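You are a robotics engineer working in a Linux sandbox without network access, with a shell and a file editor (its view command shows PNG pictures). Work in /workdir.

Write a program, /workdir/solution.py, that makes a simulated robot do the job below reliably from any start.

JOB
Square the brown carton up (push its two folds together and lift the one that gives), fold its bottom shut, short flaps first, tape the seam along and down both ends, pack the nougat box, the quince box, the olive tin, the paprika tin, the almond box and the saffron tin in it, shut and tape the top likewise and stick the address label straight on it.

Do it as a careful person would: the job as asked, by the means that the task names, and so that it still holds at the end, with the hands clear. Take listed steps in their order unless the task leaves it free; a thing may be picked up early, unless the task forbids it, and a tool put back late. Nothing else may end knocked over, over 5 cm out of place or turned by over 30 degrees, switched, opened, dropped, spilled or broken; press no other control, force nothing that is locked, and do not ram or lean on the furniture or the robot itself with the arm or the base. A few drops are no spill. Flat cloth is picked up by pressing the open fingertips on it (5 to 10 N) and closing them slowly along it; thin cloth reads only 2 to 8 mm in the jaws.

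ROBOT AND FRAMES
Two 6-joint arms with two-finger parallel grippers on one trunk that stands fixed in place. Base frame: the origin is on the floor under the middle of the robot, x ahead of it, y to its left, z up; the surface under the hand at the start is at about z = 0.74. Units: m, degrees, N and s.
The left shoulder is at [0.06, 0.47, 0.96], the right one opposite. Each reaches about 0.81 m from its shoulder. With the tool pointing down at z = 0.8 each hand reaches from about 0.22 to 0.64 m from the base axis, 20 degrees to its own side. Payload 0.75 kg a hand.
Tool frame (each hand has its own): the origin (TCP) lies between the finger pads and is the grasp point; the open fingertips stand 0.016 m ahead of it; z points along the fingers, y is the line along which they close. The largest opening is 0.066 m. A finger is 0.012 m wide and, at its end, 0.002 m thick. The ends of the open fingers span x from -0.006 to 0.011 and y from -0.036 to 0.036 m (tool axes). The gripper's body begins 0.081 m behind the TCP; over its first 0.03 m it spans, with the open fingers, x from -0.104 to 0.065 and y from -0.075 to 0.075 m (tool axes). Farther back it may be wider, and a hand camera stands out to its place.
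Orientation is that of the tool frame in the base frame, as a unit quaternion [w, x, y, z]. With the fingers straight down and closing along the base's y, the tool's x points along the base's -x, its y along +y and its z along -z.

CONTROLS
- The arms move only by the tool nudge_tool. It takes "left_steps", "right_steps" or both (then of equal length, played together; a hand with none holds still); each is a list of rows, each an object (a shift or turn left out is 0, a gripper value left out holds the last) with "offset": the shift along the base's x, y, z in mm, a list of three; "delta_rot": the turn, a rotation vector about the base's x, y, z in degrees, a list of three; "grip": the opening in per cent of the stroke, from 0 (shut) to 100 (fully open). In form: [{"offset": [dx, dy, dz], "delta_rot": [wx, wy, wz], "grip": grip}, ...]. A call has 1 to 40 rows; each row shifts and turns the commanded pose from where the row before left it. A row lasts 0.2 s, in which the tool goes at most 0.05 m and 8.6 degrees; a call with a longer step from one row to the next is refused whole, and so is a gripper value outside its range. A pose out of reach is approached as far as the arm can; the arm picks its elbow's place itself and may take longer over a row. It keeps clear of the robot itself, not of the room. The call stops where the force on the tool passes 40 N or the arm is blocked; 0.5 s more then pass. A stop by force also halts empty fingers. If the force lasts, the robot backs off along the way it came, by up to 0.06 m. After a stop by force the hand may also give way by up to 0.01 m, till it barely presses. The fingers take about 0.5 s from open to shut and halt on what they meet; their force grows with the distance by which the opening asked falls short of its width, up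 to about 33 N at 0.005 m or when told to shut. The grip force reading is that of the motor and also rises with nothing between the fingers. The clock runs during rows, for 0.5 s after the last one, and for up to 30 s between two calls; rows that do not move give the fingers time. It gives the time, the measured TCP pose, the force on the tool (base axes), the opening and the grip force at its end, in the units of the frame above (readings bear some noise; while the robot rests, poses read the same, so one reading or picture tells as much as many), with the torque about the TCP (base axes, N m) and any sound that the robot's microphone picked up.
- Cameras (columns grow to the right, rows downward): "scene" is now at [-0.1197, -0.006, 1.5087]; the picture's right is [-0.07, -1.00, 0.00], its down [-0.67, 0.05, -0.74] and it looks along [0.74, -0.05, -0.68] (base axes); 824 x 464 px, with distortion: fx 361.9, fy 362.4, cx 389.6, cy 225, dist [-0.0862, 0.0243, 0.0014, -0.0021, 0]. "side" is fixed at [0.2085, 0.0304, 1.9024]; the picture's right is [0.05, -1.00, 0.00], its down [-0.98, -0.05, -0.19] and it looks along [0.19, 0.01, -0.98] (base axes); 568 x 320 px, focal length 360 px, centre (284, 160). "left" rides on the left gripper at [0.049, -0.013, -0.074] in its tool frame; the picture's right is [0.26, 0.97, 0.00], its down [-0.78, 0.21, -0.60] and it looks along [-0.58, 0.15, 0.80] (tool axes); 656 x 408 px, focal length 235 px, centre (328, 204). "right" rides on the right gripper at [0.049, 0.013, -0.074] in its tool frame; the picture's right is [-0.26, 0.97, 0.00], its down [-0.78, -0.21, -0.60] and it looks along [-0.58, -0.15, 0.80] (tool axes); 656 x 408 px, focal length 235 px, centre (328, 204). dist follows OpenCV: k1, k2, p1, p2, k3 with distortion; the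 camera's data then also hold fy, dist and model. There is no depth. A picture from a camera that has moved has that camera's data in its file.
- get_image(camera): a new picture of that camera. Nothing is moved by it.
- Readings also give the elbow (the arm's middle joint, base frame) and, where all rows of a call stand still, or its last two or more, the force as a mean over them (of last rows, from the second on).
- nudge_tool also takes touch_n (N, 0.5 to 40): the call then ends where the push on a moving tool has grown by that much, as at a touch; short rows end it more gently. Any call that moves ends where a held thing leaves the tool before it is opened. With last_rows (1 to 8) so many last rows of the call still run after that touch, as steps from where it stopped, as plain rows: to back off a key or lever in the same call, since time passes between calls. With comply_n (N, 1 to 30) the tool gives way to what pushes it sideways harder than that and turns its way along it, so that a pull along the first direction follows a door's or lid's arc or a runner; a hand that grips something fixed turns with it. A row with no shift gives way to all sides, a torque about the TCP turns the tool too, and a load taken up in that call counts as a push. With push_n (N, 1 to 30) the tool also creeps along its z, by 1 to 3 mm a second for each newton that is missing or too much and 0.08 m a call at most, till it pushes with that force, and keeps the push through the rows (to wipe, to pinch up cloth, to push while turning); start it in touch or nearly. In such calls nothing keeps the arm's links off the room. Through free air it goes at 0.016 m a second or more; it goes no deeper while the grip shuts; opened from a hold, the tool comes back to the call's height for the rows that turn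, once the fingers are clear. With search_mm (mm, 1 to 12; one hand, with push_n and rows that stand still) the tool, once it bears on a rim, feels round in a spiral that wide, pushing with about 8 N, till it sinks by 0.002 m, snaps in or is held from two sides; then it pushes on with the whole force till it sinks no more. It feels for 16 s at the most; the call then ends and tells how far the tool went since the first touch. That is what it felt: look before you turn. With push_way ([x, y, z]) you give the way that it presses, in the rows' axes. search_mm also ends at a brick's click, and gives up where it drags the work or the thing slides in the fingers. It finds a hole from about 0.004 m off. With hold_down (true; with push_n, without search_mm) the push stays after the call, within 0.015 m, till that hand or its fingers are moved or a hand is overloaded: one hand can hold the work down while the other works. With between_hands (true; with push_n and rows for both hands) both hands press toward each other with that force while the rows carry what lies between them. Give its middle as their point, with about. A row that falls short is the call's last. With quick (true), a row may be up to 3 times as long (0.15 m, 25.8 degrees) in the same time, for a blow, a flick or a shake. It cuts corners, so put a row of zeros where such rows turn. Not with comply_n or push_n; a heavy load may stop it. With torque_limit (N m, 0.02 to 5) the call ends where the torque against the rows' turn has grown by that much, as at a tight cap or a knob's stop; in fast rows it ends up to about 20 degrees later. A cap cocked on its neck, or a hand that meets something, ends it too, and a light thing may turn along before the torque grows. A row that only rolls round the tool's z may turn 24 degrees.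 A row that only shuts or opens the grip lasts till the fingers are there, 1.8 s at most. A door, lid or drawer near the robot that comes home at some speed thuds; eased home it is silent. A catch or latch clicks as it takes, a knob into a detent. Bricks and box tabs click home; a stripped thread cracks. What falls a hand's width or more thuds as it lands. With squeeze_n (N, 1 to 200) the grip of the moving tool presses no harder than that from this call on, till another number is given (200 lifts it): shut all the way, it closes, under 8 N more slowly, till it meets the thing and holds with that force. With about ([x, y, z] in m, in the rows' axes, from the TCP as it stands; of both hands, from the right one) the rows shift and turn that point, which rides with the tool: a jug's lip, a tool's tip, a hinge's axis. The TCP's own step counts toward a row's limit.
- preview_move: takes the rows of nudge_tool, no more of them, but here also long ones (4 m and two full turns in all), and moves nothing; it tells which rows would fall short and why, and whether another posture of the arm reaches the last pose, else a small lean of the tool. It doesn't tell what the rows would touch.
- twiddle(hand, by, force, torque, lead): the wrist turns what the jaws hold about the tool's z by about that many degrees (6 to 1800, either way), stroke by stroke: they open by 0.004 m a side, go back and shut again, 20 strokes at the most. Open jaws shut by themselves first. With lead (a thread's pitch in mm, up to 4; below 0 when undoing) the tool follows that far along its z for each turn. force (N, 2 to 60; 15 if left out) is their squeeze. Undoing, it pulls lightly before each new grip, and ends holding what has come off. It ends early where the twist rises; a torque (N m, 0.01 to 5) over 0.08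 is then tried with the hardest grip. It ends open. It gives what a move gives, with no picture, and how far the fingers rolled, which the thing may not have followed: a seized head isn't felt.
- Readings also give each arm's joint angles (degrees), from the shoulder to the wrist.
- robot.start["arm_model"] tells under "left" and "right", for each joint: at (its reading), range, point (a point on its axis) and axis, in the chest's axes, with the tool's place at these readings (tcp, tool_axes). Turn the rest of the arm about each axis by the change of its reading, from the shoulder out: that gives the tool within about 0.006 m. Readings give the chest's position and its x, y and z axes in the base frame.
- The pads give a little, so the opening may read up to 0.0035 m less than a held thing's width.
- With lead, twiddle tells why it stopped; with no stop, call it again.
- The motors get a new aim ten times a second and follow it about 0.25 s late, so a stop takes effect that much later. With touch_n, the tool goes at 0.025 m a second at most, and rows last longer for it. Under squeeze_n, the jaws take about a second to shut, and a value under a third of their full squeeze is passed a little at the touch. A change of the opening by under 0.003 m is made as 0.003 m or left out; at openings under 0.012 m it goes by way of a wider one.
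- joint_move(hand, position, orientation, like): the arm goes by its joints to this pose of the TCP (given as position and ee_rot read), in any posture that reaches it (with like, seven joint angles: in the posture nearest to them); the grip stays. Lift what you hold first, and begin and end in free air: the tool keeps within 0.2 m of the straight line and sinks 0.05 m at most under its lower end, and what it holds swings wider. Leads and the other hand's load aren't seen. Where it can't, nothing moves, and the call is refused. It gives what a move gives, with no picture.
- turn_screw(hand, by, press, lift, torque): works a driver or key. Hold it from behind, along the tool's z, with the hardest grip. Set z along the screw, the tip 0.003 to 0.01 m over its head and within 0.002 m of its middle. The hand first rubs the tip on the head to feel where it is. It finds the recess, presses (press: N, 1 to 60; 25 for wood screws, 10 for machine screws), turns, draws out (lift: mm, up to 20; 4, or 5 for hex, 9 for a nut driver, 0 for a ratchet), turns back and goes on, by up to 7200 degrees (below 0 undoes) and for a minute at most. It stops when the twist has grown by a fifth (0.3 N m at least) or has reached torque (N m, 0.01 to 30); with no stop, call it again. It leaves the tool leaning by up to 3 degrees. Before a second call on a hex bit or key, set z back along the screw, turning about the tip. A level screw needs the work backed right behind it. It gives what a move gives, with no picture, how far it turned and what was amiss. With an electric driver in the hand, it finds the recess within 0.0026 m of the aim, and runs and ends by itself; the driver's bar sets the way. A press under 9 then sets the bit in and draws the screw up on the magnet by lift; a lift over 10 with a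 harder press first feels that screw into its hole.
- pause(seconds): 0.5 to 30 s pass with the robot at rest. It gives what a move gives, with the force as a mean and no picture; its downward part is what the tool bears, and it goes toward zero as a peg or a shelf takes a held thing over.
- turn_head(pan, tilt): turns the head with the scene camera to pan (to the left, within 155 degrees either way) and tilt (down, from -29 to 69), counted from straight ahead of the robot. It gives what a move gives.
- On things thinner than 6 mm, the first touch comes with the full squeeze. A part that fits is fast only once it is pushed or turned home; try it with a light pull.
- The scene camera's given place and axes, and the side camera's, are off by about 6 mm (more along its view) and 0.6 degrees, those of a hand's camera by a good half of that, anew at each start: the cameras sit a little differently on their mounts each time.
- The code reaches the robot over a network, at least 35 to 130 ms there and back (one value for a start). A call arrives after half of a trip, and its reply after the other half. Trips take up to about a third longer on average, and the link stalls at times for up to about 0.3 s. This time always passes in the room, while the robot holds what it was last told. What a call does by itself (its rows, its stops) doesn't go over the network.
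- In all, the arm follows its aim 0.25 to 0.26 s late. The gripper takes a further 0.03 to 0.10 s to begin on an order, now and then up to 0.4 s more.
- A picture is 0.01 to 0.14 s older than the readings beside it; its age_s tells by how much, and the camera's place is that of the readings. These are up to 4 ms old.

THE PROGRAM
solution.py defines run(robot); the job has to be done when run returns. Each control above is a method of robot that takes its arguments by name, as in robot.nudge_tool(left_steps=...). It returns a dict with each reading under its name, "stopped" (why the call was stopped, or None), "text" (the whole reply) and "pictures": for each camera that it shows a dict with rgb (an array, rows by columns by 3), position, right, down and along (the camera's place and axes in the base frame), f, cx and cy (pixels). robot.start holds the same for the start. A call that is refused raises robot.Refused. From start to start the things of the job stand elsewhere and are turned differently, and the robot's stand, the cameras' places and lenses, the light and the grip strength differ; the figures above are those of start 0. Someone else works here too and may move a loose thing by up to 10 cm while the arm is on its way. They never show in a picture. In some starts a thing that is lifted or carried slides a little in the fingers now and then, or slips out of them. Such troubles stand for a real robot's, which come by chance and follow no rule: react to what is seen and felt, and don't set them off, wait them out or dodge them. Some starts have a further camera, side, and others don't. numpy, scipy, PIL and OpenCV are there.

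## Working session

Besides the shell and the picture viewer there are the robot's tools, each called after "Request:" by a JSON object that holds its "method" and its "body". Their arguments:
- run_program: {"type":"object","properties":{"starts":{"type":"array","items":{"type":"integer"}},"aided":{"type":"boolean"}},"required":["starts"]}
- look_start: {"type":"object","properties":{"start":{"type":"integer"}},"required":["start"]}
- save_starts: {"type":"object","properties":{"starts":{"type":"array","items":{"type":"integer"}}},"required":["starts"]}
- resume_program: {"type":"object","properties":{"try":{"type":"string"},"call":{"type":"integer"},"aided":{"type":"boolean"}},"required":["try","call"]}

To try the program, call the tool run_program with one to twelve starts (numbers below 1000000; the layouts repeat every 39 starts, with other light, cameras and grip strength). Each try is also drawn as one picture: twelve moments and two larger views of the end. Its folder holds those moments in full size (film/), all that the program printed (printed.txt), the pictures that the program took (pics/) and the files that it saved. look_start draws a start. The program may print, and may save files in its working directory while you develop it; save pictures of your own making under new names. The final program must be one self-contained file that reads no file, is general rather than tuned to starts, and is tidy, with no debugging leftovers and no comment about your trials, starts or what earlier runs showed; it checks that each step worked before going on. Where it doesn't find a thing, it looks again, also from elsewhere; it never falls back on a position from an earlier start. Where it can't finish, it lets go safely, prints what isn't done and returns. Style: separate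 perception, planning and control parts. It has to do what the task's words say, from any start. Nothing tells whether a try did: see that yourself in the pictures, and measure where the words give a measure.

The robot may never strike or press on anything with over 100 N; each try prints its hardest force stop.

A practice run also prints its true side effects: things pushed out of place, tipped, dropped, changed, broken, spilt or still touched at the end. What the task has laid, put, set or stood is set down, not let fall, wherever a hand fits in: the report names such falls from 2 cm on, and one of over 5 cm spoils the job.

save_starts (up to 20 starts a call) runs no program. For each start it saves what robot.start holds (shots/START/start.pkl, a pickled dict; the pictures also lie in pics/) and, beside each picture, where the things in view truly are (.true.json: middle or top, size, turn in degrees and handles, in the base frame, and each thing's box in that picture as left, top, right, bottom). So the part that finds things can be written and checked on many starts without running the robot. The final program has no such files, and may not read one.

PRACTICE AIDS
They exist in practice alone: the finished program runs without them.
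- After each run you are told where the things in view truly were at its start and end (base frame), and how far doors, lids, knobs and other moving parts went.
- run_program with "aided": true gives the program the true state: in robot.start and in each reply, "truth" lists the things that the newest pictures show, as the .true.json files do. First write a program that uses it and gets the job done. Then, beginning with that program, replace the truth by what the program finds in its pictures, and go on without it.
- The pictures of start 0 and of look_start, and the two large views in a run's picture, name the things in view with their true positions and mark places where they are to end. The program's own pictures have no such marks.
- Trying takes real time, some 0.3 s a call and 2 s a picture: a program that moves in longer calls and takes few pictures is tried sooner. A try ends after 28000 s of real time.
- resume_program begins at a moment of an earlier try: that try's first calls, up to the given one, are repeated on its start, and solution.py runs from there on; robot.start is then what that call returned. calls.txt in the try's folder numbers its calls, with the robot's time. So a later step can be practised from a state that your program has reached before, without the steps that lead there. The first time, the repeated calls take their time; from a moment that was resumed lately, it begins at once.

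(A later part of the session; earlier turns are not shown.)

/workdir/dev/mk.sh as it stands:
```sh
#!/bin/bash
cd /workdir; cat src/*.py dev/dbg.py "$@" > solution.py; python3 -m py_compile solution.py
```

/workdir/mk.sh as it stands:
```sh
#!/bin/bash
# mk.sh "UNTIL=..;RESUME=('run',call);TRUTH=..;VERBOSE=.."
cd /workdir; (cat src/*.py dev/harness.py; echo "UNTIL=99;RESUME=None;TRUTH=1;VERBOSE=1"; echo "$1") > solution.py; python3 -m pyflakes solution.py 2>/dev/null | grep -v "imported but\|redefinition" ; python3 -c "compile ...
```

```bash
cd /workdir && sed -n 460,900p src/g_job.py
```

```text
    def fold_short_flaps(self, more=0):
        """One that stays too high is folded again, that much deeper."""
        bottom = self.carton.stance == ON_FLAPS
        for more in range(more, more + 13, 4):
            if bottom:
                self.true_up(1.2)
                self.bring_to(folding_place, -90)
            strokes = self.line_up(lambda: {h: [overfolding(self.carton, h, more)] for h in HANDS}, self.see_carton,
                                   both(0.03 * bottom))
            self.follow(strokes, 1, 2)
            self.body.settle(*HANDS)
            self.work(strokes, 2, 9, step=0.006)
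            self.body.insist(*HANDS)
            self.hold(15)
            self.work(strokes, 9, -1, step=0.01)
            self.follow(strokes, -1)
            self.park(*HANDS)
            self.see_which(*(self.carton.with_flaps({FAR: far, NEAR: near}) for far in (83, 0) for near in (83, 0)),
                           *(self.carton.opened(corner) for corner in (60, 75) if bottom))
            self.see_carton({FAR: (-20, 92), NEAR: (-20, 92)})
            if min(self.carton.flaps[[FAR, NEAR]]) > SHUT_ENOUGH[self.carton.stance] - more / 2:
                return
        raise Failure("the short flaps do not stay folded")

    def shut_bottom(self):
        self.fold_short_flaps()
        self.shut_long_flaps()

    def fold_long_flaps(self, last):
        """Both at once, which keeps the carton in its place, unless one is well ahead; False if they jam."""
        strokes = self.line_up(lambda: {h: closing(self.carton, h, last) for h in HANDS}, self.see_carton, both(0))
        self.follow(strokes, 1, 3)
        self.body.settle(*HANDS)
        left, right = self.carton.flaps[[LEFT, RIGHT]]
        if max(left, right) < max(25, min(left, right) + 18):
            return self.keep_abreast(strokes)
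        first, second = HANDS[::1 if left > right else -1]
        held = [stop(strokes[first][-1][0], -Z * 22)] * (last == 90)
        return self.work({first: strokes[first] + held}, 3) and self.keep_abreast({second: strokes[second]})

    def keep_abreast(self, strokes):
        """Folds flaps with as much force as their creases turn out to need, so that no hand lags."""
        times = 1
        for first, last in ((3, 6), (6, 8), (8, 10), (10, None)):
            if not self.work(harder(strokes, times), first, last):
                return False
            times = np.clip(times * self.body.right.overload, 1, 2.6)
        return True

    def raise_long_flaps(self):
        for _ in range(3):
            if not self.fold_long_flaps(RAISED):
                self.withdraw(*HANDS)
            self.note_carton(self.carton.with_flaps({LEFT: 7, RIGHT: 7}))
            self.park(*HANDS)
            self.see_carton(dict.fromkeys((LEFT, RIGHT), (-90, 30)), 0.04)
            if min(self.carton.flaps[[LEFT, RIGHT]]) > -35:
                return

    def shut_long_flaps(self):
        """Leaves the left hand holding both down."""
        for _ in range(4):
            self.bring_to(taping_station, 33)
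            short = self.carton.flaps[[FAR, NEAR]]
            if self.fold_long_flaps(90) and self.body.right.shortfall[2] < 0.006 and self.span_long_flaps():
                return
            self.withdraw(*HANDS)
            self.park(*HANDS)
            self.see_which(*(self.carton.with_flaps(dict(enumerate((short[0], left, short[1], right))))
                             for left in (0, 35) for right in (0, 35)))
            self.see_carton(dict.fromkeys((LEFT, RIGHT), (-20, 90)))
            if max(self.carton.flaps[[LEFT, RIGHT]]) < sprung_back(self.carton) - 10:
                self.ease_jam()
            elif self.carton.stance == ON_FLAPS:
                self.true_up(1.6)
        raise Failure("the long flaps do not shut")

    def ease_jam(self):
        """Neither long flap got past the short ones, so these are folded flatter."""
        self.note_carton(self.carton.with_flaps(dict.fromkeys((FAR, NEAR), 78)))
        if self.carton.stance == ON_FLAPS:
            return self.fold_short_flaps(4)
        self.bring_to(packing_station, 33)
        self.splay()
        self.fold_short_flaps(4)
        self.raise_long_flaps()

    def span_long_flaps(self):
        """The left hand lets its flap back and takes both over; returns whether it then holds them shut."""
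        self.note_carton(self.carton.with_flaps(dict.fromkeys(range(4), 90)))
        left, rest = self.arms["left"].goal, sprung_back(self.carton)
        self.follow({"left": [stop(left + flap_arc(self.carton, a) + Z * 0.02 * (a < rest)) for a in (70, rest + 10, rest - 15)]},
                    step=0.012)
        self.note_carton(self.carton.with_flaps({LEFT: rest + 5}))
        strokes = {"left": spanning(self.carton)}
        self.approach("left", [strokes["left"]], 0.066, but=("right",))
        self.follow(strokes, 1, 2)
        self.body.settle("left")
        if not self.work(strokes, 2):
            return False
        self.note_carton(self.carton.with_flaps({LEFT: 90}))
        self.back_off("right", Z * 0.05 - self.carton.w * 0.04, Z * 0.08 - self.carton.w * 0.1)
        self.see_carton()
        miss = self.arms["left"].pose.p - spanning(self.carton)[-1][0].p
        return abs(miss @ self.carton.w) < 0.012 and miss[2] < 0.006

    def take_gun(self):
        strokes = self.line_up(lambda: {"right": [fetching_gun(self.gun, gun_grip(self.room, self.gun))]}, self.see_gun,
                               {"right": 0.036}, {"right": (False, True)}, ("gun",))
        grip = self.gun.inverse() @ strokes["right"][2][0]
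        self.follow(strokes, 1, 2)
        self.body.settle("right")
        self.follow(strokes, 2, 3, step=0.012)
        self.body.settle("right")
        self.grasp(strokes, 200, gun_load(grip))
        self.grip = grip - X * GUN_SAG
        del self.room.things["gun"]
        self.work(strokes, 3, step=0.02)

    def put_gun_down(self):
        """Lays the gun in its place, if it is still in the hand, and looks where it lies."""
        arm = self.arms["right"]
        with contextlib.suppress(Slipped):
            if self.loads["right"] is not None:
                strokes = {"right": fetching_gun(self.room.gun_home, self.grip + X * GUN_SAG)[::-1]}
                self.approach("right", [strokes["right"]], flips=(False, True))
                self.follow(strokes, 1, 2)
                self.body.settle("right")
                self.work(strokes, 2, 4, step=0.006)
        gun = arm.pose @ self.grip.inverse()
        self.note_gun(lying_gun((*(gun @ GUN_CENTRE)[:2], yaw_of(gun))))
        self.release("right", 0.036)
        self.follow({"right": [stop(arm.goal - arm.goal.R[:, 2] * back + Z * up) for back, up in ((0.035, 0), (0.06, 0.03))]})
        self.see_gun_closely()

    def put_gun_back(self):
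        for _ in range(4):
            self.put_gun_down()
            if gun_gap(self.gun, self.room.gun_home) < 0.4:
                return self.park("right")
            with contextlib.suppress(Slipped):
                self.take_gun()
        raise Failure("the tape gun does not come back to its place")

    def move_gun(self):
        with contextlib.suppress(Slipped):
            self.take_gun()
        self.put_gun_back()

    def roll(self, leg, lead=0, step=0.008):
        holding = self.arms["left"].pose.p
        self.work({"right": taping(self.carton, self.grip, leg, lead=lead)}, step=step)
        if norm(self.arms["left"].pose.p - holding) > 0.012:
            raise Slipped("the carton has given way under the tape gun")

    def steer(self, leg):
        """Puts the roller where this leg ends, however the gun has moved in the jaws."""
        for _ in range(3):
            self.see_gun_in_hand()
            end = taping(self.carton, self.grip, leg)[-1:]
            if norm((end[0][0] @ self.grip.inverse()).p - (self.arms["right"].pose @ self.grip.inverse()).p) < 0.006:
                return
            self.work({"right": end})

    def press_on(self, legs, way, force, lead, most):
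        """Leads the roller into an end of the carton, so that the wrist feels it all along; returns how far it is led."""
        arm = self.arms["right"]
        free, lever = arm.twist, cross((arm.pose @ self.grip.inverse()).p - arm.pose.p, way) @ arm.pose.R[:, 2]
        for leg in legs:
            for _ in range(4):
                self.roll(leg, lead)
                lack = force - (free - arm.twist) / lever
                if -2.5 < lack < 0.8 or lack > 0 and lead >= most:
                    break
                lead = min(lead + np.clip(lack / 350, -0.004, 0.005), most)
        return lead

    def ready_gun(self):
        """Brings the gun over the far end, with a new grip if it slides on the way."""
        for _ in range(5):
            try:
                self.take_gun()
                self.check_grip()
                self.approach("right", [taping(self.carton, self.grip, *TAPING)], but=("left",))
                self.body.settle("right")
                return self.steer("over the far end")
            except Slipped:
                self.put_gun_down()
        raise Failure("the tape gun does not stay in the hand")

    def lay_tape(self):
        """One strip, without lifting the roller."""
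        self.roll("behind the far end", step=0.015)
        self.steer("behind the far end")
        self.roll("up the far end", self.press_on(["onto the far end"], -self.carton.u, 5.2, 0.012, 0.02))
        self.see_gun_in_hand(True)
        self.roll("to the left hand")
        self.see_gun_in_hand(True, END_ON)
        self.pin()
        if gapes(self.carton, self.look()):
            raise Slipped("the right flap has come up beside the tape gun")
        for leg in ("past the middle", "to the near edge"):
            self.roll(leg)
            self.see_gun_in_hand(True, END_ON)
        self.roll("round the near edge")
        self.steer("round the near edge")
        self.press_on([("near end", depth) for depth in NEAR_DEPTHS], self.carton.u, 3.6, 0.009, 0.023)
        self.roll("off", step=0.015)

    def tape(self):
        for _ in range(4):
            self.ready_gun()
            try:
                self.lay_tape()
            except Slipped:
                with contextlib.suppress(Slipped):
                    self.lift_gun_off()
            self.back_off("left", self.carton.w * 0.04 + Z * 0.04)
            self.park("left")
            self.put_gun_back()
            if self.is_taped():
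                return
            self.see_carton(dict.fromkeys((LEFT, RIGHT), (10, 90)), 0.04)
            self.shut_long_flaps()
        raise Failure("the tape does not take")

    def lift_gun_off(self):
        roller = (self.arms["right"].pose @ self.grip.inverse()).p - self.carton.top
        out = self.carton.u * np.sign(roller @ self.carton.u) * 0.012 * (roller[2] < 0)
        self.room.things["carton"] = self.carton.with_flaps({LEFT: 35, RIGHT: 35}).parts()
        self.back_off("right", out, out + Z * (0.06 - roller[2]))

    def is_taped(self):
        """Glare and the carton itself hide parts of the strip from the head, so the hands look at these."""
        moved, view = self.see_carton(radius=0.04), self.look()
        if min(tape_on_lid(self.carton, view, (-0.016, 0, 0.016)), tape_on_end(self.carton, view, NEAR)) < 0.05:
            return False
        if moved > MOVED:
            self.bring_to(taping_station, 33)
        c, places = self.carton, np.linspace(0.032, 0.096, 5)
        if tape_on_lid(c, self.look_at_end("right", -1, (0.1, 0.07), 0.13), -places) < 0.12:
            return False
        view = self.look_at_end("left", 1, (0.165, 0.07), 0.07)
        return tape_on_lid(c, view, places) > 0.12 and tape_on_end(c, view, FAR) > 0.08

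    def look_at_end(self, hand, way, offset, height):
        c = self.carton
        points = [c.top + c.u * way * along + c.w * aside - Z * depth
                  for along, depth in ((0.03, 0), (0.109, 0), (0.109, 0.035)) for aside in (-0.055, 0, 0.055)]
        view = self.look_closely(hand, points, height, (0.02, 0.05), way * (c.u * offset[0] + c.w * offset[1]))
        self.park(hand)
        return view

    def pin(self):
        """The left hand makes way for the tape gun."""
        left = self.arms["left"].goal
        self.follow({"left": [stop(left), stop(left + Z * 0.015 + self.carton.w * 0.03), pinning(self.carton)[0]]})
        self.body.grip("left", 0.012)
        self.see_carton()
        self.work({"left": pinning(self.carton)}, 1)

    def turn_over(self):
        for _ in range(3):
            self.bring_to(packing_station, 33)
            goal = packing_station(self.room, self.carton)
            strokes = self.line_up(lambda: one_way(turning_over(self.carton, goal)), self.see_carton,
                                   {"left": 0.066, "right": 0}, {"left": (True,)})
            self.follow(strokes, 1, 2)
            self.body.settle(*HANDS)
            self.work(strokes, 2, 4, step=0.004)
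            self.work(strokes, 4, -3, step=0.012, turn=5)
            self.follow(strokes, -3)
            self.park(*HANDS)
            if self.see_which(Carton(*goal.numbers[:3], 180 - self.carton.corner, UPRIGHT), self.carton).stance == UPRIGHT:
                return self.see_carton(dict.fromkeys(range(4), (-24, 24)))
        raise Failure("the carton does not turn over")

    def splay(self):
        strokes = self.line_up(lambda: {h: [splaying(self.carton, h)] for h in HANDS}, self.see_carton, both(0.03))
        self.follow(strokes, 1, 2)
        self.body.settle(*HANDS)
        self.work(strokes, 2, 11)
        self.body.insist(*HANDS)
        self.hold(4)
        self.work(strokes, 11, -1, step=0.012)
        self.follow(strokes, -1)
        self.note_carton(self.carton.with_flaps({LEFT: -73, RIGHT: -73}))
        self.park(*HANDS)
        self.see_carton({LEFT: (-110, 20), RIGHT: (-110, 20)})

    def take_goods(self, name):
        width = 2 * self.goods[name].half[1]
        strokes = self.line_up(lambda: {"left": picking(name, self.goods[name])}, lambda: self.see_goods(name),
                               {"left": min(width + 0.018, 0.066)}, but=(name,))
        self.follow(strokes, 1, 2)
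        self.body.settle("left")
        if self.see_goods(name) > MOVED:
            self.follow(strokes, 0, 1)
            raise Slipped(f"the {name} has been moved")
        self.follow(strokes, 2, 3, step=0.012)
        self.grasp(strokes, 10, goods_load(name, self.goods[name].half))
        del self.room.things[name]
        self.follow(strokes, 3, step=0.02)

    def stow(self, name):
        half, arm = self.goods[name].half, self.arms["left"]
        for _ in range(3):
            strokes = self.line_up(lambda: {"left": [stowing(name, half, self.carton, self.piles)]}, self.see_carton, {"left": None})
            self.body.settle("left")
            self.follow(strokes, 1, 2, step=0.02)
            self.work(strokes, 2, 4, step=0.01)
            if norm(arm.pose.p - strokes["left"][3][0].p) < 0.012 or arm.pose.p[2] < self.carton.top[2] - 0.025:
                self.release("left", 2 * half[1] + 0.008)
                self.follow(strokes, 4, step=0.02)
                self.piles[STOWAGE[name][0]] += 2 * half[2]
                return
            self.follow(strokes, 5, step=0.02)
        raise Failure(f"the {name} does not go in")

    def find_dropped(self, name):
        """It may have come to lie on any face; returns whether that is outside the carton."""
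        self.park("left")
        before, self.overview, box, middle = self.overview, self.look_over_table(), self.goods[name], self.carton.middle
        place, score = find_moved_goods(name, box, self.overview, before, (box.pose.p + middle) / 2), 0
        point, board = vec(*place[:2], TABLE + BOARD[2]), self.room.things["board"][0]
        if Box(self.carton.pose, (LENGTH / 2, WIDTH / 2, HEIGHT / 2)).distance(point[None])[0] > 0.005:
            self.note_goods(name, lying_box(2 * box.half, foot_at(place, board))(place)[0])
            views = [self.look_closely("left", point, 0.17, (0.02, 0.05), Y * side) for side in (0.08, -0.08)]
            box, score = box_on_any_face(name, place, board, self.overview, views, self.goods_but(name))
            self.note_goods(name, box)
        if score < SURE:
            _, inside = find_goods(name, self.look_closely("left", middle, 0.3), middle, 0.09, TABLE + 0.015)
            if max(score, inside) < SURE / 2:
                raise Failure(f"the {name} is not to be seen")
            if inside > score + 0.1:
                self.room.things.pop(name, None)
                return False
        return True

    def lay_flat(self, name, home):
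        box = self.goods[name]
        strokes = {"left": self.approach("left", tipping(box, self.taken["left"][2][0], home), but=("board",))}
        self.follow(strokes, 1, 2, step=0.02)
        self.body.settle("left")
        self.work(strokes, 2, 3, step=0.005)
        self.release("left", 2 * box.half[1] + 0.012)
        self.follow(strokes, 3, step=0.015)

    def pack(self, name):
        home = self.goods[name]
        for _ in range(8):
            with contextlib.suppress(Slipped):
                self.take_goods(name)
                if not too_tall(name, self.goods[name]):
                    return self.stow(name)
                self.lay_flat(name, home)
            if not self.find_dropped(name):
                return
        raise Failure(f"the {name} does not stay in the hand")

    def pack_all(self):
        self.splay()
        self.overview = self.look_over_table()
        for name in GOODS:
            self.pack(name)
            del self.goods[name]
        self.park("left")

    def shut_top(self):
        self.fold_short_flaps()
        self.raise_long_flaps()
        self.shut_long_flaps()

    def take_label(self):
        """Returns how the label lies in the hand: which side is up, and how far it is turned."""
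        self.see_feeder_closely()
        for _ in range(4):
            strokes = self.line_up(lambda: {"right": peeling(self.label)}, self.see_feeder, {"right": 0.03},
                                   {"right": (False, True)}, ("feeder",))
            self.follow(strokes, 1, 2)
            self.body.settle("right")
            self.follow(strokes, 2, 3, step=0.01)
            self.body.settle("right")
            tool = self.arms["right"].pose
            self.grasp(strokes, 200)
            self.work(strokes, 3, 4, step=0.006)
            self.follow(strokes, 4, step=0.015)
            self.park("right")
            if not is_white(self.look(), self.label.pose @ (X * 0.02)):
                return np.sign(tool.R[2, 1]), wrap(atan2d(tool.R[1, 2], tool.R[0, 2]) - yaw_of(self.label.pose))
            self.release("right", 0.03)
        raise Failure("the label does not come off")

    def stick_label(self):
        side, skew = self.take_label()
        strokes = self.line_up(lambda: {"right": laying(self.carton, side, skew)}, self.see_carton, {"right": None},
                               {"right": (False, True)})
        self.follow(strokes, 1, 2)
        self.body.settle("right")
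        self.work(strokes, 2, 6, step=0.005)
        self.approach("left", [dabbing(self.carton, 0.02)], 0.02, but=("right",))
        self.work({"left": dabbing(self.carton, 0.02)}, 1, 4, step=0.005)
        self.release("right", 0.008)
        self.work(strokes, 6, 7, step=0.005)
        self.follow(strokes, 7)
        self.work({"left": dabbing(self.carton, 0.02)}, 4)
        for along in (-0.03, -0.018, 0.008, 0.03):
            self.work({"left": dabbing(self.carton, along)}, 1)
        self.back_off("left", Z * 0.03)
        self.park(*HANDS)
        if not is_white(self.look(), self.carton.top + self.carton.w * LABEL_ASIDE + self.carton.u * 0.01):
            raise Failure("the label is not on the lid")

    def return_gun(self):
        """A gun that was laid aside goes back to where it was found."""
        if gun_gap(self.gun, self.gun_found) > 0.75:
            self.room.gun_home = self.gun_found
            self.bring_to(clear_of_gun, 33)
            self.move_gun()

    def steps(self):
        return [("finding the things", self.survey), ("squaring the carton up", self.square_up),
                ("standing it bottom up", self.stand_up), ("folding the bottom shut", self.shut_bottom),
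                ("taping the bottom", self.tape), ("turning the carton over", self.turn_over),
                ("packing the goods", self.pack_all), ("folding the top shut", self.shut_top),
                ("taping the top", self.tape), ("sticking the label on", self.stick_label),
                ("putting the tape gun back", self.return_gun)]


def run(robot):
    job = Job(robot)
    steps = job.steps()
    try:
        while steps:
            steps[0][1]()
            del steps[0]
    except Exception as failure:
        job.let_go()
        print(f"Stopped because {failure}. Not done: {', '.join(name for name, _ in steps)}.")
```

```bash
cd /workdir && ./mk.sh "UNTIL=11;RESUME=None;TRUTH=0;VERBOSE=0"; cat dev/harness.py; cat dev/lg.sh
```

```text
# ---------------------------------------------------------------- development harness
import builtins, pickle, time, glob, copy, traceback, sys, os
np.set_printoptions(precision=1, suppress=True, linewidth=200)
def log(*a):
    with open('log.txt','a') as f: builtins.print(*a,file=f)
def mm(v): return (np.asarray(v)*1000).round().astype(int).tolist()
def _panels(th,fl):
    e=vec(cosd(th),0,sind(th)); n=vec(-sind(th),0,cosd(th)); A=vec(-.105,0,.0035); B=vec(.105,0,.0035)
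    W={'front':((A+B)/2-Z*.002,Z,.049),'back':((A+B)/2+e*.14+Z*.002,-Z,.049),'left':(A+e*.07+n*.002,-n,.045),'right':(B+e*.07-n*.002,n,.045)}; o={}
    for k,(c,inw,h) in W.items():
        o['brown carton' if k=='front' else f'brown carton {k} wall']=c
        for s,nm in ((-1,'bottom'),(1,'top')):
            nm=f'brown carton {k} {nm} flap'; a=fl.get(nm,0); o[nm]=c+s*Y*h+.035*(s*Y*cosd(a)+inw*sind(a))
    return o
_TH=[0]
def true_carton(T,like,off=0*Z):
    fl={n:t['now'] for n,t in T.items() if 'flap' in n}
    ths=[t['now'] if 'back' not in n else 180-t['now'] for n,t in T.items() if n.endswith('wall')]; th=_TH[0]=ths[0] if ths else _TH[0] or (180-like.corner if like.stance==UPRIGHT else like.corner); P=_panels(th,fl)
    ns=[n for n in P if n in T]
    if len(ns)<3 and like.stance==UPRIGHT and 'brown carton' in T and 'brown carton inside' in T and abs(T['brown carton']['centre'][2]-.79)<.004:
        f=vec(*T['brown carton']['centre']); d=unit((T['brown carton inside']['top']-f)*(1,1,0)); y=T['brown carton']['yaw']; w=cross(Z,heading(y)); y+=180*(w@d<0)
        c=Carton(*(f+cross(Z,heading(y))*.072+off)[:2],y,180-th if ths else like.corner,UPRIGHT,[fl.get(f'brown carton {k} top flap',np.nan) for k in ('right','back','left','front')]).facing(like.yaw)
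        c.seen=~np.isnan(c.flaps); c.flaps=np.where(c.seen,c.flaps,like.flaps); c.odd=False; return c
    if len(ns)<3: return None
    A=np.array([P[n] for n in ns]); B=np.array([T[n]['centre'] for n in ns]); R=Rotation.align_vectors(B-B.mean(0),A-A.mean(0))[0].as_matrix(); K=Pose(B.mean(0)-R@A.mean(0),R)
    m=K@(vec(0,0,.0035)+.07*vec(cosd(th),0,sind(th)))+off; yaw=atan2d(R[1,0],R[0,0])
    if abs(R[2,1])<.7: c=Carton(*m[:2],like.yaw+wrap(yaw-like.yaw),th,LYING,like.flaps*0); c.odd=abs(R[2,2])<.99; return c
    up=R[2,1]>0; end='top' if up else 'bottom'; order=('right','front','left','back') if up else ('right','back','left','front')
    c=Carton(*m[:2],yaw,180-th if up else th,UPRIGHT if up else ON_FLAPS,[fl.get(f'brown carton {k} {end} flap',np.nan) for k in order]).facing(like.yaw)
    c.seen=~np.isnan(c.flaps); c.flaps=np.where(c.seen,c.flaps,like.flaps); c.odd=abs(R[2,1])<.995 or abs(m[2]-c.middle[2])>.004; return c
def true_gun(t,off=0*Z):
    from scipy.optimize import least_squares
    c=np.array(t['centre'])+off; d=np.array(t['handles'][0])+off-c; way=unit(d*(1,1,0)); p=atan2d(d[2],norm(d[:2]))+10.7
    nose,up=-way*cosd(p)-Z*sind(p),Z*cosd(p)-way*sind(p); R0=np.column_stack([nose,up,cross(nose,up)]) if t['tilt']>45 else rot_z(t['yaw'])
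    def f(w):
        R=from_rotvec(w)@R0; return np.r_[(R@vec(-.093,-.0175,0)-d)/.0006,(np.degrees(np.arccos(np.clip(R[2,2],-1,1)))-t['tilt'])/.3,wrap(atan2d(R[1,0],R[0,0])-t['yaw'])/.3]
    R=from_rotvec(least_squares(f,np.zeros(3)+.01).x)@R0; return Pose(c-R@GUN_CENTRE,R)
def gs(g,c): d=g.p-c.top; return 'al %d sd %d up %d p %.0f roll %.0f yaw %.0f'%(*mm([-d@c.u,d@c.w,d[2]]),atan2d(-g.R[2,0],g.R[2,1]),np.degrees(np.arcsin(g.R[2,2])),np.degrees(np.arcsin(-g.R[:,2]@c.u)))
def grip_error(g,tool): e=(tool@GUN_GRIP.inverse()).inverse()@g; return 'shift %s turn %s'%(mm(e@GUN_GRIP.p-GUN_GRIP.p),to_rotvec(e.R).round())
def cs(c): return '%s %s y%.0f c%.1f %s'%(c.stance[:2],mm(c.middle[:2]),c.yaw,c.corner,c.flaps.round().astype(int).tolist() if c.stance!=LYING else '')+(' ODD' if getattr(c,'odd',0) else '')
def _flat(o):
    if isinstance(o,(Pose,Box,Carton,Arm,Room,Eyes)): return ('@',type(o).__name__,_flat(o.__dict__))
    if isinstance(o,dict): return {k:_flat(v) for k,v in o.items()}
    if isinstance(o,list): return [_flat(v) for v in o]
    return copy.deepcopy(o)
def _unflat(o):
    if isinstance(o,tuple) and o and isinstance(o[0],str) and o[0]=='@': x=object.__new__(globals()[o[1]]); x.__dict__.update(_unflat(o[2])); return x
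    if isinstance(o,dict): return {k:_unflat(v) for k,v in o.items()}
    if isinstance(o,list): return [_unflat(v) for v in o]
    return o
class Spy:
    def __init__(s,robot): s.r=robot; s.start=robot.start; s.Refused=robot.Refused; s.T={}; s.n=0; s.t=robot.start.get('time_s',0)
    def __getattr__(s,name):
        def call(**k):
            r=getattr(s.r,name)(**k); s.n+=1; s.t=r.get('time_s',s.t); s.last=r
            if name=='get_image': s.T={t['name']:t for t in r.get('truth') or []}
            odd=[k[:60] for k in r if 'reach' in k]
            if r.get('stopped') or odd or r.get('sound'): log('  !%d t%d'%(s.n,s.t),sys._getframe(1).f_code.co_name,(r.get('stopped') or '')[:75],*odd,r.get('sound') or '',r.get('left_ft_force'),r.get('right_ft_force'))
            return r
        return call
class DevJob(Job):
    def __init__(s,robot):
        if 'left_position' not in robot.start: robot.start=robot.pause(seconds=.5)
        spy=Spy(robot); s.V=[]; s.snaps={}; s.off=0*Z; s.done=0
        if RESUME:
            C=[(_unflat(pickle.load(open(f'/workdir/runs/{r}/snaps.pkl','rb'))[n]),n) for r,n in (RESUME if isinstance(RESUME,list) else [RESUME])]; s.robot=spy; s.body=Body(spy)
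            snap,spy.n=min(C,key=lambda c:abs(c[0].get('t',0)-spy.t)*.1*('t' in c[0])+sum(norm(c[0]['arms'][h].q-s.body.arms[h].q) for h in HANDS)); s.taken=dict.fromkeys(HANDS); s.piles=dict(EMPTY); s.__dict__.update(snap); s.room.gun_home=snap.get('gun_home') or s.room.gun_home; s.gun_found=snap.get('gun_found') or s.room.gun_home
            s.body.arms=s.arms; s.body.left,s.body.right=s.arms['left'],s.arms['right']; s.body.take(robot.start)
        else: Job.__init__(s,spy)
    def snap(s,name):
        s.t=s.robot.t
        s.snaps[s.robot.n]=_flat({k:v for k,v in s.__dict__.items() if k not in('robot','body','V','W','snaps','overview','taken')}); log('== %s call %d t%d'%(name,s.robot.n,s.robot.t))
    def look(s,name='scene',hiding=HANDS):
        v=Job.look(s,name,hiding); s.seen=s.robot.T; s.W=getattr(s,'W',[])[-3:]+[v]
        s.V.append(dict(name=name,n=s.robot.n,by=[sys._getframe(i).f_code.co_name for i in range(1,5)],pic=dict(v.picture,rgb=cv2.imencode('.png',v.picture['rgb'])[1]),T=s.robot.T,off=s.off,
            **_flat(dict(pose=v.pose,balls=np.concatenate([s.balls(h) for h in hiding]),tools={h:a.pose for h,a in s.arms.items()},carton=s.carton,gun=s.gun,label=s.label,goods=s.goods,grip=getattr(s,'grip',None)))))
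        return v
    def say(s,*hs): log('  t%d'%s.robot.t,sys._getframe(2).f_code.co_name,*[f"{h[0]}:{mm(s.arms[h].pose.p)} sh{mm(s.arms[h].shortfall)} F{s.arms[h].force.round().astype(int).tolist()} w{s.arms[h].opening*1000:.1f}" for h in hs])
    def work(s,strokes,*a,**k):
        ok=Job.work(s,strokes,*a,**k)
        if getattr(s,'P',None) is not None: s.P.append(' '.join('%d/%d'%tuple(mm([(t-s.carton.middle)@s.carton.u,t[2]-TABLE])) for t in (s.arms[h].pose@vec(BACK_EDGE,0,TIP) for h in HANDS))+';')
        if getattr(s,'K',None) is not None: s.K.append('%.1f/%d'%(s.body.right.overload,1000*s.body.right.shortfall@s.carton.w))
        if VERBOSE>3: s.look(); c=true_carton(s.seen,s.carton,s.off); log('  now',s.robot.n,c and cs(c))
        if VERBOSE>2: s.say(*strokes)
        return ok
    def hold(s,t):
        Job.hold(s,t)
        if VERBOSE>1: s.say(*HANDS); s.look(); c=true_carton(s.seen,s.carton,s.off); log('  held',c and cs(c))
    def pop_open(s,h):
        s.P=[]; r=Job.pop_open(s,h)
        if r: c=true_carton(s.seen,s.carton,s.off); log("  POP FAILED",h,r,cs(s.carton),'->',c and cs(c),*s.P)
        s.P=None; return r
    def overbend(s,t):
        if getattr(s,'P',None): c=true_carton(s.seen,s.carton,s.off); log("  POP",c and round(c.corner),*s.P[:-1])
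        s.P=None; Job.overbend(s,t)
    def find_the_rest(s,view):
        t=[t for t in (true_carton(v['T'],s.carton) for v in s.V[-8:]) if t]; t=t and t[-1]
        if t: s.off=(s.carton.middle-t.middle)*(1,1,0); log('flat',cs(s.carton),'true',cs(t),'zero',s.eyes.zero('left'),s.eyes.zero('right'))
        Job.find_the_rest(s,view)
    def judge(s,old,what):
        t=true_carton(s.seen,s.carton.with_flaps(dict(enumerate(old.flaps))),s.off) if s.seen else None; c=s.carton
        if t is None: log('  %s %d ?'%(what,s.robot.n),cs(c)); return None
        bad=norm(t.middle-c.middle)>.005 or abs(t.yaw-c.yaw)>3 or abs(t.corner-c.corner)>3.5 or np.abs(t.flaps-c.flaps).max()>12
        if bad or VERBOSE or t.odd or norm(t.middle-old.middle)>.012: log('  %s %d'%(what,s.robot.n),cs(t),*(['!!VISION',cs(c)] if bad else ['d',mm((c.middle-t.middle)[:2]),'%.1f %.1f'%(c.yaw-t.yaw,c.corner-t.corner)]))
        if bad and TRUTH: s.note_carton(t); return norm(t.middle-old.middle)
    def see_carton(s,*a,**k):
        old=s.carton; t0=time.process_time()
        try: r=Job.see_carton(s,*a,**k)
        except Failure:
            if not (TRUTH and s.seen): raise
            log('  !!LOST'); r=0
        s.V[-1]['args']=(a,k); r2=s.judge(old,sys._getframe(1).f_code.co_name)
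        return r if r2 is None else r2
    def see_gun_in_hand(s,*a):
        try: Job.see_gun_in_hand(s,*a)
        finally:
            t=s.seen.get('green tape gun'); arm=s.arms['right']; g=arm.pose@s.grip.inverse(); t=t and true_gun(t,s.off)
            if VERBOSE>1 or t and norm(t.p-g.p)>.008 or sys.exc_info()[0]: log('   gun %d'%s.robot.n,gs(g,s.carton),'| true',t and gs(t,s.carton),t and grip_error(t,arm.pose),'w%.1f'%(arm.opening*1000),sys.exc_info()[1] or '')
    def roll(s,leg,lead=0,**k):
        Job.roll(s,leg,lead,**k)
        if leg=='onto the far end': s.L.append('%.0f:%.1f'%(lead*1000,(s.t6-s.arms['right'].twist)/(cross((s.arms['right'].pose@s.grip.inverse()).p-s.arms['right'].pose.p,-s.carton.u)@s.arms['right'].pose.R[:,2])))
        if leg=="up the far end": log('   far',*s.L,'w%.1f'%(s.arms['right'].opening*1000))
        if VERBOSE>1 and lead: log('   ',leg,'lead %.1f t6 %.2f'%(lead*1000,s.arms['right'].twist),gs(s.arms['right'].pose@s.grip.inverse(),s.carton))
        if VERBOSE>2 and lead:
            s.look(); t=s.seen.get('green tape gun'); c=true_carton(s.seen,s.carton,s.off); log('      true',t and gs(true_gun(t,s.off),c or s.carton),c and cs(c))
    def press_on(s,*a):
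        if VERBOSE>1: log('    free t6 %.2f'%s.arms['right'].twist)
        s.L=[]; s.t6=s.arms['right'].twist
        return Job.press_on(s,*a)
    def keep_abreast(s,strokes):
        s.K=[]; r=Job.keep_abreast(s,strokes); log('   abreast',s.robot.n,list(strokes)[-1][0]*(len(strokes)==1),*s.K,'z',*[mm(s.arms[h].shortfall[2]) for h in HANDS]); s.K=None; return r
    def span_long_flaps(s):
        r=Job.span_long_flaps(s); m=s.arms['left'].pose.p-spanning(s.carton)[-1][0].p; t=true_carton(s.seen,s.carton,s.off)
        log('   span',r,mm([m@s.carton.w,m[2]]),t and 'c%.1f %d %d'%(t.corner,*t.flaps[[1,3]])); return r
    def lift_gun_off(s): log('   lift off',s.robot.n,sys.exc_info()[1]); Job.lift_gun_off(s)
    def is_taped(s):
        n=len(s.V); r=Job.is_taped(s); c=s.carton; o=[]; P=np.linspace(.032,.096,5)
        for w in s.W[-min(3,len(s.V)-n-1):]:
            o+=[w.name[0]]+mm([tape_on_lid(c,w,(-.016,0,.016)),tape_on_end(c,w,NEAR)] if w.name=='scene' else [tape_on_lid(c,w,-P)] if w.name=='right' else [tape_on_lid(c,w,P),tape_on_end(c,w,FAR)])
        log('  taped',r,s.robot.n,*o)
        return r
    def find_dropped(s,n):
        r=Job.find_dropped(s,n); t=s.seen.get(n); b=s.goods[n]
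        log('  dropped',s.robot.n,n,r,mm(2*b.half),mm(b.pose.p),'true',t and (mm(t['centre']+s.off),t['tilt'])); return r
    def see_which(s,*a): r=Job.see_which(s,*a); s.judge(a[0],'which'); return r
    def see_lying_carton(s): old=s.carton; Job.see_lying_carton(s); s.judge(old,'lying')
    def check(s,name,centre,yaw,period):
        t=getattr(s,'seen',{}).get(name)
        if not t: return None
        d=centre-t['centre']-s.off; a=wrap(yaw-t['yaw'],period); bad=norm(d[:2])>.007 or abs(a)>6
        if s.done and (bad and (norm(d[:2])>.007 or t['tilt']<45) or VERBOSE) or norm(d[:2])>.02: log('  %s %d'%(name,s.robot.n),'!!VISION' if bad else '',mm(d),round(a),'tilt',t['tilt'])
        return (np.array(t['centre'])+s.off,yaw-a) if bad and TRUTH else None
    def note_gun(s,g):
        if sys._getframe(1).f_code.co_name!='put_gun_down':
            t=s.check('green tape gun',g@GUN_CENTRE,yaw_of(g),360)
            if t: g=lying_gun((*t[0][:2],t[1]))
        Job.note_gun(s,g)
    def note_feeder(s,p):
        t=s.check('address label',p[0].pose.p,yaw_of(p[0].pose)-90,180); Job.note_feeder(s,feeder_parts((*t[0][:2],t[1]+90)) if t else p)
    def note_goods(s,n,b):
        t=s.check(n,b.pose.p,yaw_of(b.pose),180); Job.note_goods(s,n,Box(Pose(t[0],rot_z(t[1])),b.half) if t else b)
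def run(robot):
    job=DevJob(robot); t0=time.process_time()
    try:
        steps=job.steps()
        while job.done<min(len(steps),UNTIL):
            job.snap(steps[job.done][0]); steps[job.done][1](); job.done+=1
        job.snap('end')
    except Exception: log(traceback.format_exc(limit=-4).replace('^','').replace('~','')); job.let_go()
    finally:
        log('cpu %d'%(time.process_time()-t0)); pickle.dump(job.V,open('views.pkl','wb')); pickle.dump(job.snaps,open('snaps.pkl','wb'))
#!/bin/bash
# compact logs: lg.sh 086
for d in /workdir/runs/$1*; do echo "## $(basename $d)"; grep -v "^ *$\|^Traceback\|^    [a-z(]\|^cpu" $d/log.txt | sed 's/File "solution.py", line [0-9]*, //; s/<run_path>.//; s/^== \([a-z]*\) .* call/=\1/; s/stopped in row//; s/the commanded pose.*measured one//' | awk '/^=/{printf "%s%s ", (p?"":""), $0; p=1; next} {if(p)print ""; p=0; print}END{print ""}' | grep -v "^flat\|POP [0-9N]\| ? \|^ *lying.* d \[\|^ *lay_ready.* d \[" | cut -c1-${2:-170}; done
```

Request:
{"method": "run_program", "body": {"starts": [400,401,402,403,404,405,406,407,408,409,410,411], "aided": true}}

```text
start 400: the program ran to its end; ended at 1083 s after 541 calls; force stops 0; side effects: none; picture: runs/120_start400/film.png
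truly, at the start (base frame, m): brown carton middle [0.476, 0.007, 0.742], turned -95.0 degrees; nougat box middle [0.507, 0.21, 0.762], turned -171.0 degrees; brown carton inside top [0.434, 0.011, 0.813], turned -95.0 degrees; quince box middle [0.546, 0.298, 0.767], turned -171.0 degrees; olive tin middle [0.443, 0.281, 0.765], turned -171.0 degrees; paprika tin middle [0.542, 0.378, 0.77], turned -171.0 degrees; almond box middle [0.43, 0.36, 0.768], turned -171.0 degrees; saffron tin middle [0.476, 0.432, 0.762], turned -171.0 degrees; address label middle [0.488, -0.485, 0.815], turned -115.0 degrees; brown carton front bottom flap middle [0.392, 0.014, 0.742], turned to 0.0 degrees (shut 90.0, open 0.0); brown carton back bottom flap middle [0.38, -0.125, 0.751], turned to 0.0 degrees (shut 90.0, open 0.0); brown carton left bottom flap middle [0.399, 0.049, 0.748], turned to 0.0 degrees (shut 90.0, open 0.0); brown carton back wall middle [0.463, -0.132, 0.751], turned to 178.0 degrees (shut 90.0, open 0.0); goods board middle [0.491, 0.309, 0.745], turned -171.0 degrees; brown carton left wall middle [0.479, 0.042, 0.748], turned to 2.0 degrees (shut 90.0, open 0.0); brown carton front top flap middle [0.559, -0.001, 0.742], turned to 0.0 degrees (shut 90.0, open 0.0)
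truly, at the end (base frame, m): brown carton middle [0.335, 0.002, 0.79], turned 28.0 degrees; nougat box middle [0.423, -0.037, 0.759], turned -62.0 degrees; brown carton inside top [0.369, -0.062, 0.748], turned 28.0 degrees; quince box middle [0.385, -0.084, 0.76], turned 116.0 degrees; olive tin middle [0.307, -0.07, 0.762], turned -64.0 degrees; paprika tin middle [0.35, -0.029, 0.763], turned -63.0 degrees; almond box middle [0.383, -0.083, 0.795], turned -61.0 degrees; saffron tin middle [0.352, -0.027, 0.795], turned -62.0 degrees; address label middle [0.389, -0.095, 0.84], turned -62.0 degrees; label feeder middle [0.522, -0.501, 0.777], turned -115.0 degrees; green tape gun middle [0.456, -0.304, 0.769], turned 5.0 degrees; goods board middle [0.491, 0.309, 0.745], turned -171.0 degrees; brown carton left top flap middle [0.307, -0.095, 0.832], turned to 93.1 degrees (shut 90.0, open 0.0); brown carton back top flap middle [0.387, -0.093, 0.838], turned to 90.6 degrees (shut 90.0, open 0.0); brown carton back wall middle [0.403, -0.125, 0.79], turned to 90.2 degrees (shut 90.0, open 0.0)
truly, parts that move: brown carton front bottom flap turns from 90 (shut) to 0 (open) degrees: 0 at the start, -1.6 to 90.7 on the way, 90 at the end; brown carton back bottom flap turns from 90 (shut) to 0 (open) degrees: 0 at the start, -8.7 to 90.7 on the way, 90 at the end; brown carton left bottom flap turns from 90 (shut) to 0 (open) degrees: 0 at the start, 0 to 138.8 on the way, 89.7 at the end; brown carton back wall turns from 90 (shut) to 0 (open) degrees: 178 at the start, 45 to 178 on the way, 90.2 at the end; brown carton left wall turns from 90 (shut) to 0 (open) degrees: 2 at the start, 2 to 135 on the way, 89.8 at the end; brown carton front top flap turns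 from 90 (shut) to 0 (open) degrees: 0 at the start, -122.8 to 90.7 on the way, 90.6 at the end; brown carton left top flap turns from 90 (shut) to 0 (open) degrees: 0 at the start, 0 to 138.8 on the way, 93.1 at the end; brown carton back top flap turns from 90 (shut) to 0 (open) degrees: 0 at the start, -127.3 to 90.7 on the way, 90.6 at the end

start 401: the program ran to its end; ended at 1204 s after 630 calls; force stops 0; side effects: none; picture: runs/120_start401/film.png
truly, at the start (base frame, m): brown carton middle [0.439, 0.079, 0.742], turned -80.0 degrees; nougat box middle [0.552, 0.312, 0.762], turned -96.0 degrees; brown carton inside top [0.398, 0.071, 0.813], turned -80.0 degrees; quince box middle [0.479, 0.373, 0.767], turned -96.0 degrees; olive tin middle [0.467, 0.269, 0.765], turned -96.0 degrees; paprika tin middle [0.4, 0.392, 0.77], turned -96.0 degrees; almond box middle [0.388, 0.278, 0.768], turned -96.0 degrees; saffron tin middle [0.33, 0.342, 0.762], turned -96.0 degrees; address label middle [0.473, -0.434, 0.815], turned -95.0 degrees; brown carton back bottom flap middle [0.382, -0.074, 0.751], turned to 0.0 degrees (shut 90.0, open 0.0); goods board middle [0.453, 0.323, 0.745], turned -96.0 degrees; brown carton front bottom flap middle [0.357, 0.064, 0.742], turned to 0.0 degrees (shut 90.0, open 0.0); brown carton back wall middle [0.464, -0.059, 0.751], turned to 178.0 degrees (shut 90.0, open 0.0); brown carton left bottom flap middle [0.354, 0.099, 0.748], turned to 0.0 degrees (shut 90.0, open 0.0); brown carton left wall middle [0.433, 0.113, 0.748], turned to 2.0 degrees (shut 90.0, open 0.0); brown carton back top flap middle [0.547, -0.044, 0.751], turned to 0.0 degrees (shut 90.0, open 0.0)
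truly, at the end (base frame, m): brown carton middle [0.336, 0.004, 0.79], turned 29.0 degrees; nougat box middle [0.425, -0.038, 0.759], turned -62.0 degrees; quince box middle [0.384, -0.084, 0.76], turned -60.0 degrees; paprika tin middle [0.353, -0.025, 0.763], turned 121.0 degrees; almond box middle [0.383, -0.081, 0.795], turned 119.0 degrees; saffron tin middle [0.357, -0.034, 0.795], turned -60.0 degrees; address label middle [0.39, -0.089, 0.84], turned -61.0 degrees; label feeder middle [0.511, -0.438, 0.777], turned -95.0 degrees; goods board middle [0.453, 0.323, 0.745], turned -96.0 degrees; green tape gun middle [0.465, -0.255, 0.769], turned 0.0 degrees; brown carton left top flap middle [0.309, -0.094, 0.833], turned to 92.0 degrees (shut 90.0, open 0.0); brown carton back top flap middle [0.389, -0.09, 0.838], turned to 90.5 degrees (shut 90.0, open 0.0); brown carton back wall middle [0.407, -0.121, 0.79], turned to 90.2 degrees (shut 90.0, open 0.0)
truly, parts that move: brown carton back bottom flap turns from 90 (shut) to 0 (open) degrees: 0 at the start, -8.8 to 90.7 on the way, 90 at the end; brown carton front bottom flap turns from 90 (shut) to 0 (open) degrees: 0 at the start, -1.7 to 90.7 on the way, 90 at the end; brown carton back wall turns from 90 (shut) to 0 (open) degrees: 178 at the start, 45 to 178 on the way, 90.2 at the end; brown carton left bottom flap turns from 90 (shut) to 0 (open) degrees: 0 at the start, 0 to 138 on the way, 89.7 at the end; brown carton left wall turns from 90 (shut) to 0 (open) degrees: 2 at the start, 2 to 135 on the way, 89.8 at the end; brown carton back top flap turns from 90 (shut) to 0 (open) degrees: 0 at the start, -126.7 to 90.8 on the way, 90.5 at the end; brown carton front top flap turns from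 90 (shut) to 0 (open) degrees: 0 at the start, -122.8 to 90.8 on the way, 90.5 at the end; brown carton left top flap turns from 90 (shut) to 0 (open) degrees: 0 at the start, 0 to 138.7 on the way, 92 at the end

start 402: the program ran to its end; ended at 869 s after 455 calls; force stops 0; side effects: none; picture: runs/120_start402/film.png
truly, at the start (base frame, m): brown carton middle [0.462, 0.035, 0.742], turned -123.0 degrees; nougat box middle [0.47, 0.331, 0.762], turned 88.0 degrees; brown carton inside top [0.427, 0.058, 0.813], turned -123.0 degrees; quince box middle [0.548, 0.276, 0.767], turned 88.0 degrees; olive tin middle [0.552, 0.38, 0.765], turned 88.0 degrees; paprika tin middle [0.627, 0.263, 0.77], turned 88.0 degrees; almond box middle [0.632, 0.377, 0.768], turned 88.0 degrees; saffron tin middle [0.694, 0.317, 0.762], turned 88.0 degrees; address label middle [0.45, -0.517, 0.815], turned -68.0 degrees; brown carton back bottom flap middle [0.315, -0.037, 0.751], turned to 0.0 degrees (shut 90.0, open 0.0); brown carton left bottom flap middle [0.414, 0.108, 0.748], turned to 0.0 degrees (shut 90.0, open 0.0); brown carton back wall middle [0.386, -0.083, 0.751], turned to 178.0 degrees (shut 90.0, open 0.0); brown carton front bottom flap middle [0.392, 0.08, 0.742], turned to 0.0 degrees (shut 90.0, open 0.0); goods board middle [0.57, 0.327, 0.745], turned 88.0 degrees; brown carton left wall middle [0.481, 0.064, 0.748], turned to 2.0 degrees (shut 90.0, open 0.0); brown carton back top flap middle [0.456, -0.128, 0.751], turned to 0.0 degrees (shut 90.0, open 0.0)
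truly, at the end (base frame, m): brown carton middle [0.345, 0.033, 0.79], turned 33.0 degrees; nougat box middle [0.436, 0.004, 0.759], turned 123.0 degrees; brown carton inside top [0.384, -0.027, 0.748], turned 33.0 degrees; quince box middle [0.402, -0.048, 0.761], turned -57.0 degrees; olive tin middle [0.325, -0.045, 0.762], turned 122.0 degrees; paprika tin middle [0.366, 0.005, 0.775], turned 123.0 degrees; almond box middle [0.401, -0.051, 0.796], turned 124.0 degrees; saffron tin middle [0.69, 0.323, 0.762], turned 95.0 degrees; address label middle [0.45, -0.517, 0.815], turned -68.0 degrees; label feeder middle [0.485, -0.502, 0.777], turned -68.0 degrees; green tape gun middle [0.454, -0.317, 0.769], turned 1.0 degrees; goods board middle [0.57, 0.327, 0.745], turned 88.0 degrees; brown carton back top flap middle [0.443, -0.116, 0.849], turned to -72.3 degrees (shut 90.0, open 0.0); brown carton left top flap middle [0.295, -0.086, 0.87], turned to -0.7 degrees (shut 90.0, open 0.0)
truly, parts that move: brown carton back bottom flap turns from 90 (shut) to 0 (open) degrees: 0 at the start, -9.9 to 90.6 on the way, 90.3 at the end; brown carton left bottom flap turns from 90 (shut) to 0 (open) degrees: 0 at the start, 0 to 139.1 on the way, 90 at the end; brown carton back wall turns from 90 (shut) to 0 (open) degrees: 178 at the start, 45 to 178 on the way, 90.2 at the end; brown carton front bottom flap turns from 90 (shut) to 0 (open) degrees: 0 at the start, -2.3 to 90.6 on the way, 90.3 at the end; brown carton left wall turns from 90 (shut) to 0 (open) degrees: 2 at the start, 2 to 135 on the way, 89.8 at the end; brown carton back top flap turns from 90 (shut) to 0 (open) degrees: 0 at the start, -124.7 to 0.9 on the way, -72.3 at the end; brown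 carton front top flap turns from 90 (shut) to 0 (open) degrees: 0 at the start, -125 to 1.4 on the way, -72.9 at the end; brown carton left top flap turns from 90 (shut) to 0 (open) degrees: 0 at the start, -0.7 to 0 on the way, -0.7 at the end

start 403: the program ran to its end; ended at 1260 s after 660 calls; force stops 0; side effects: none; picture: runs/120_start403/film.png
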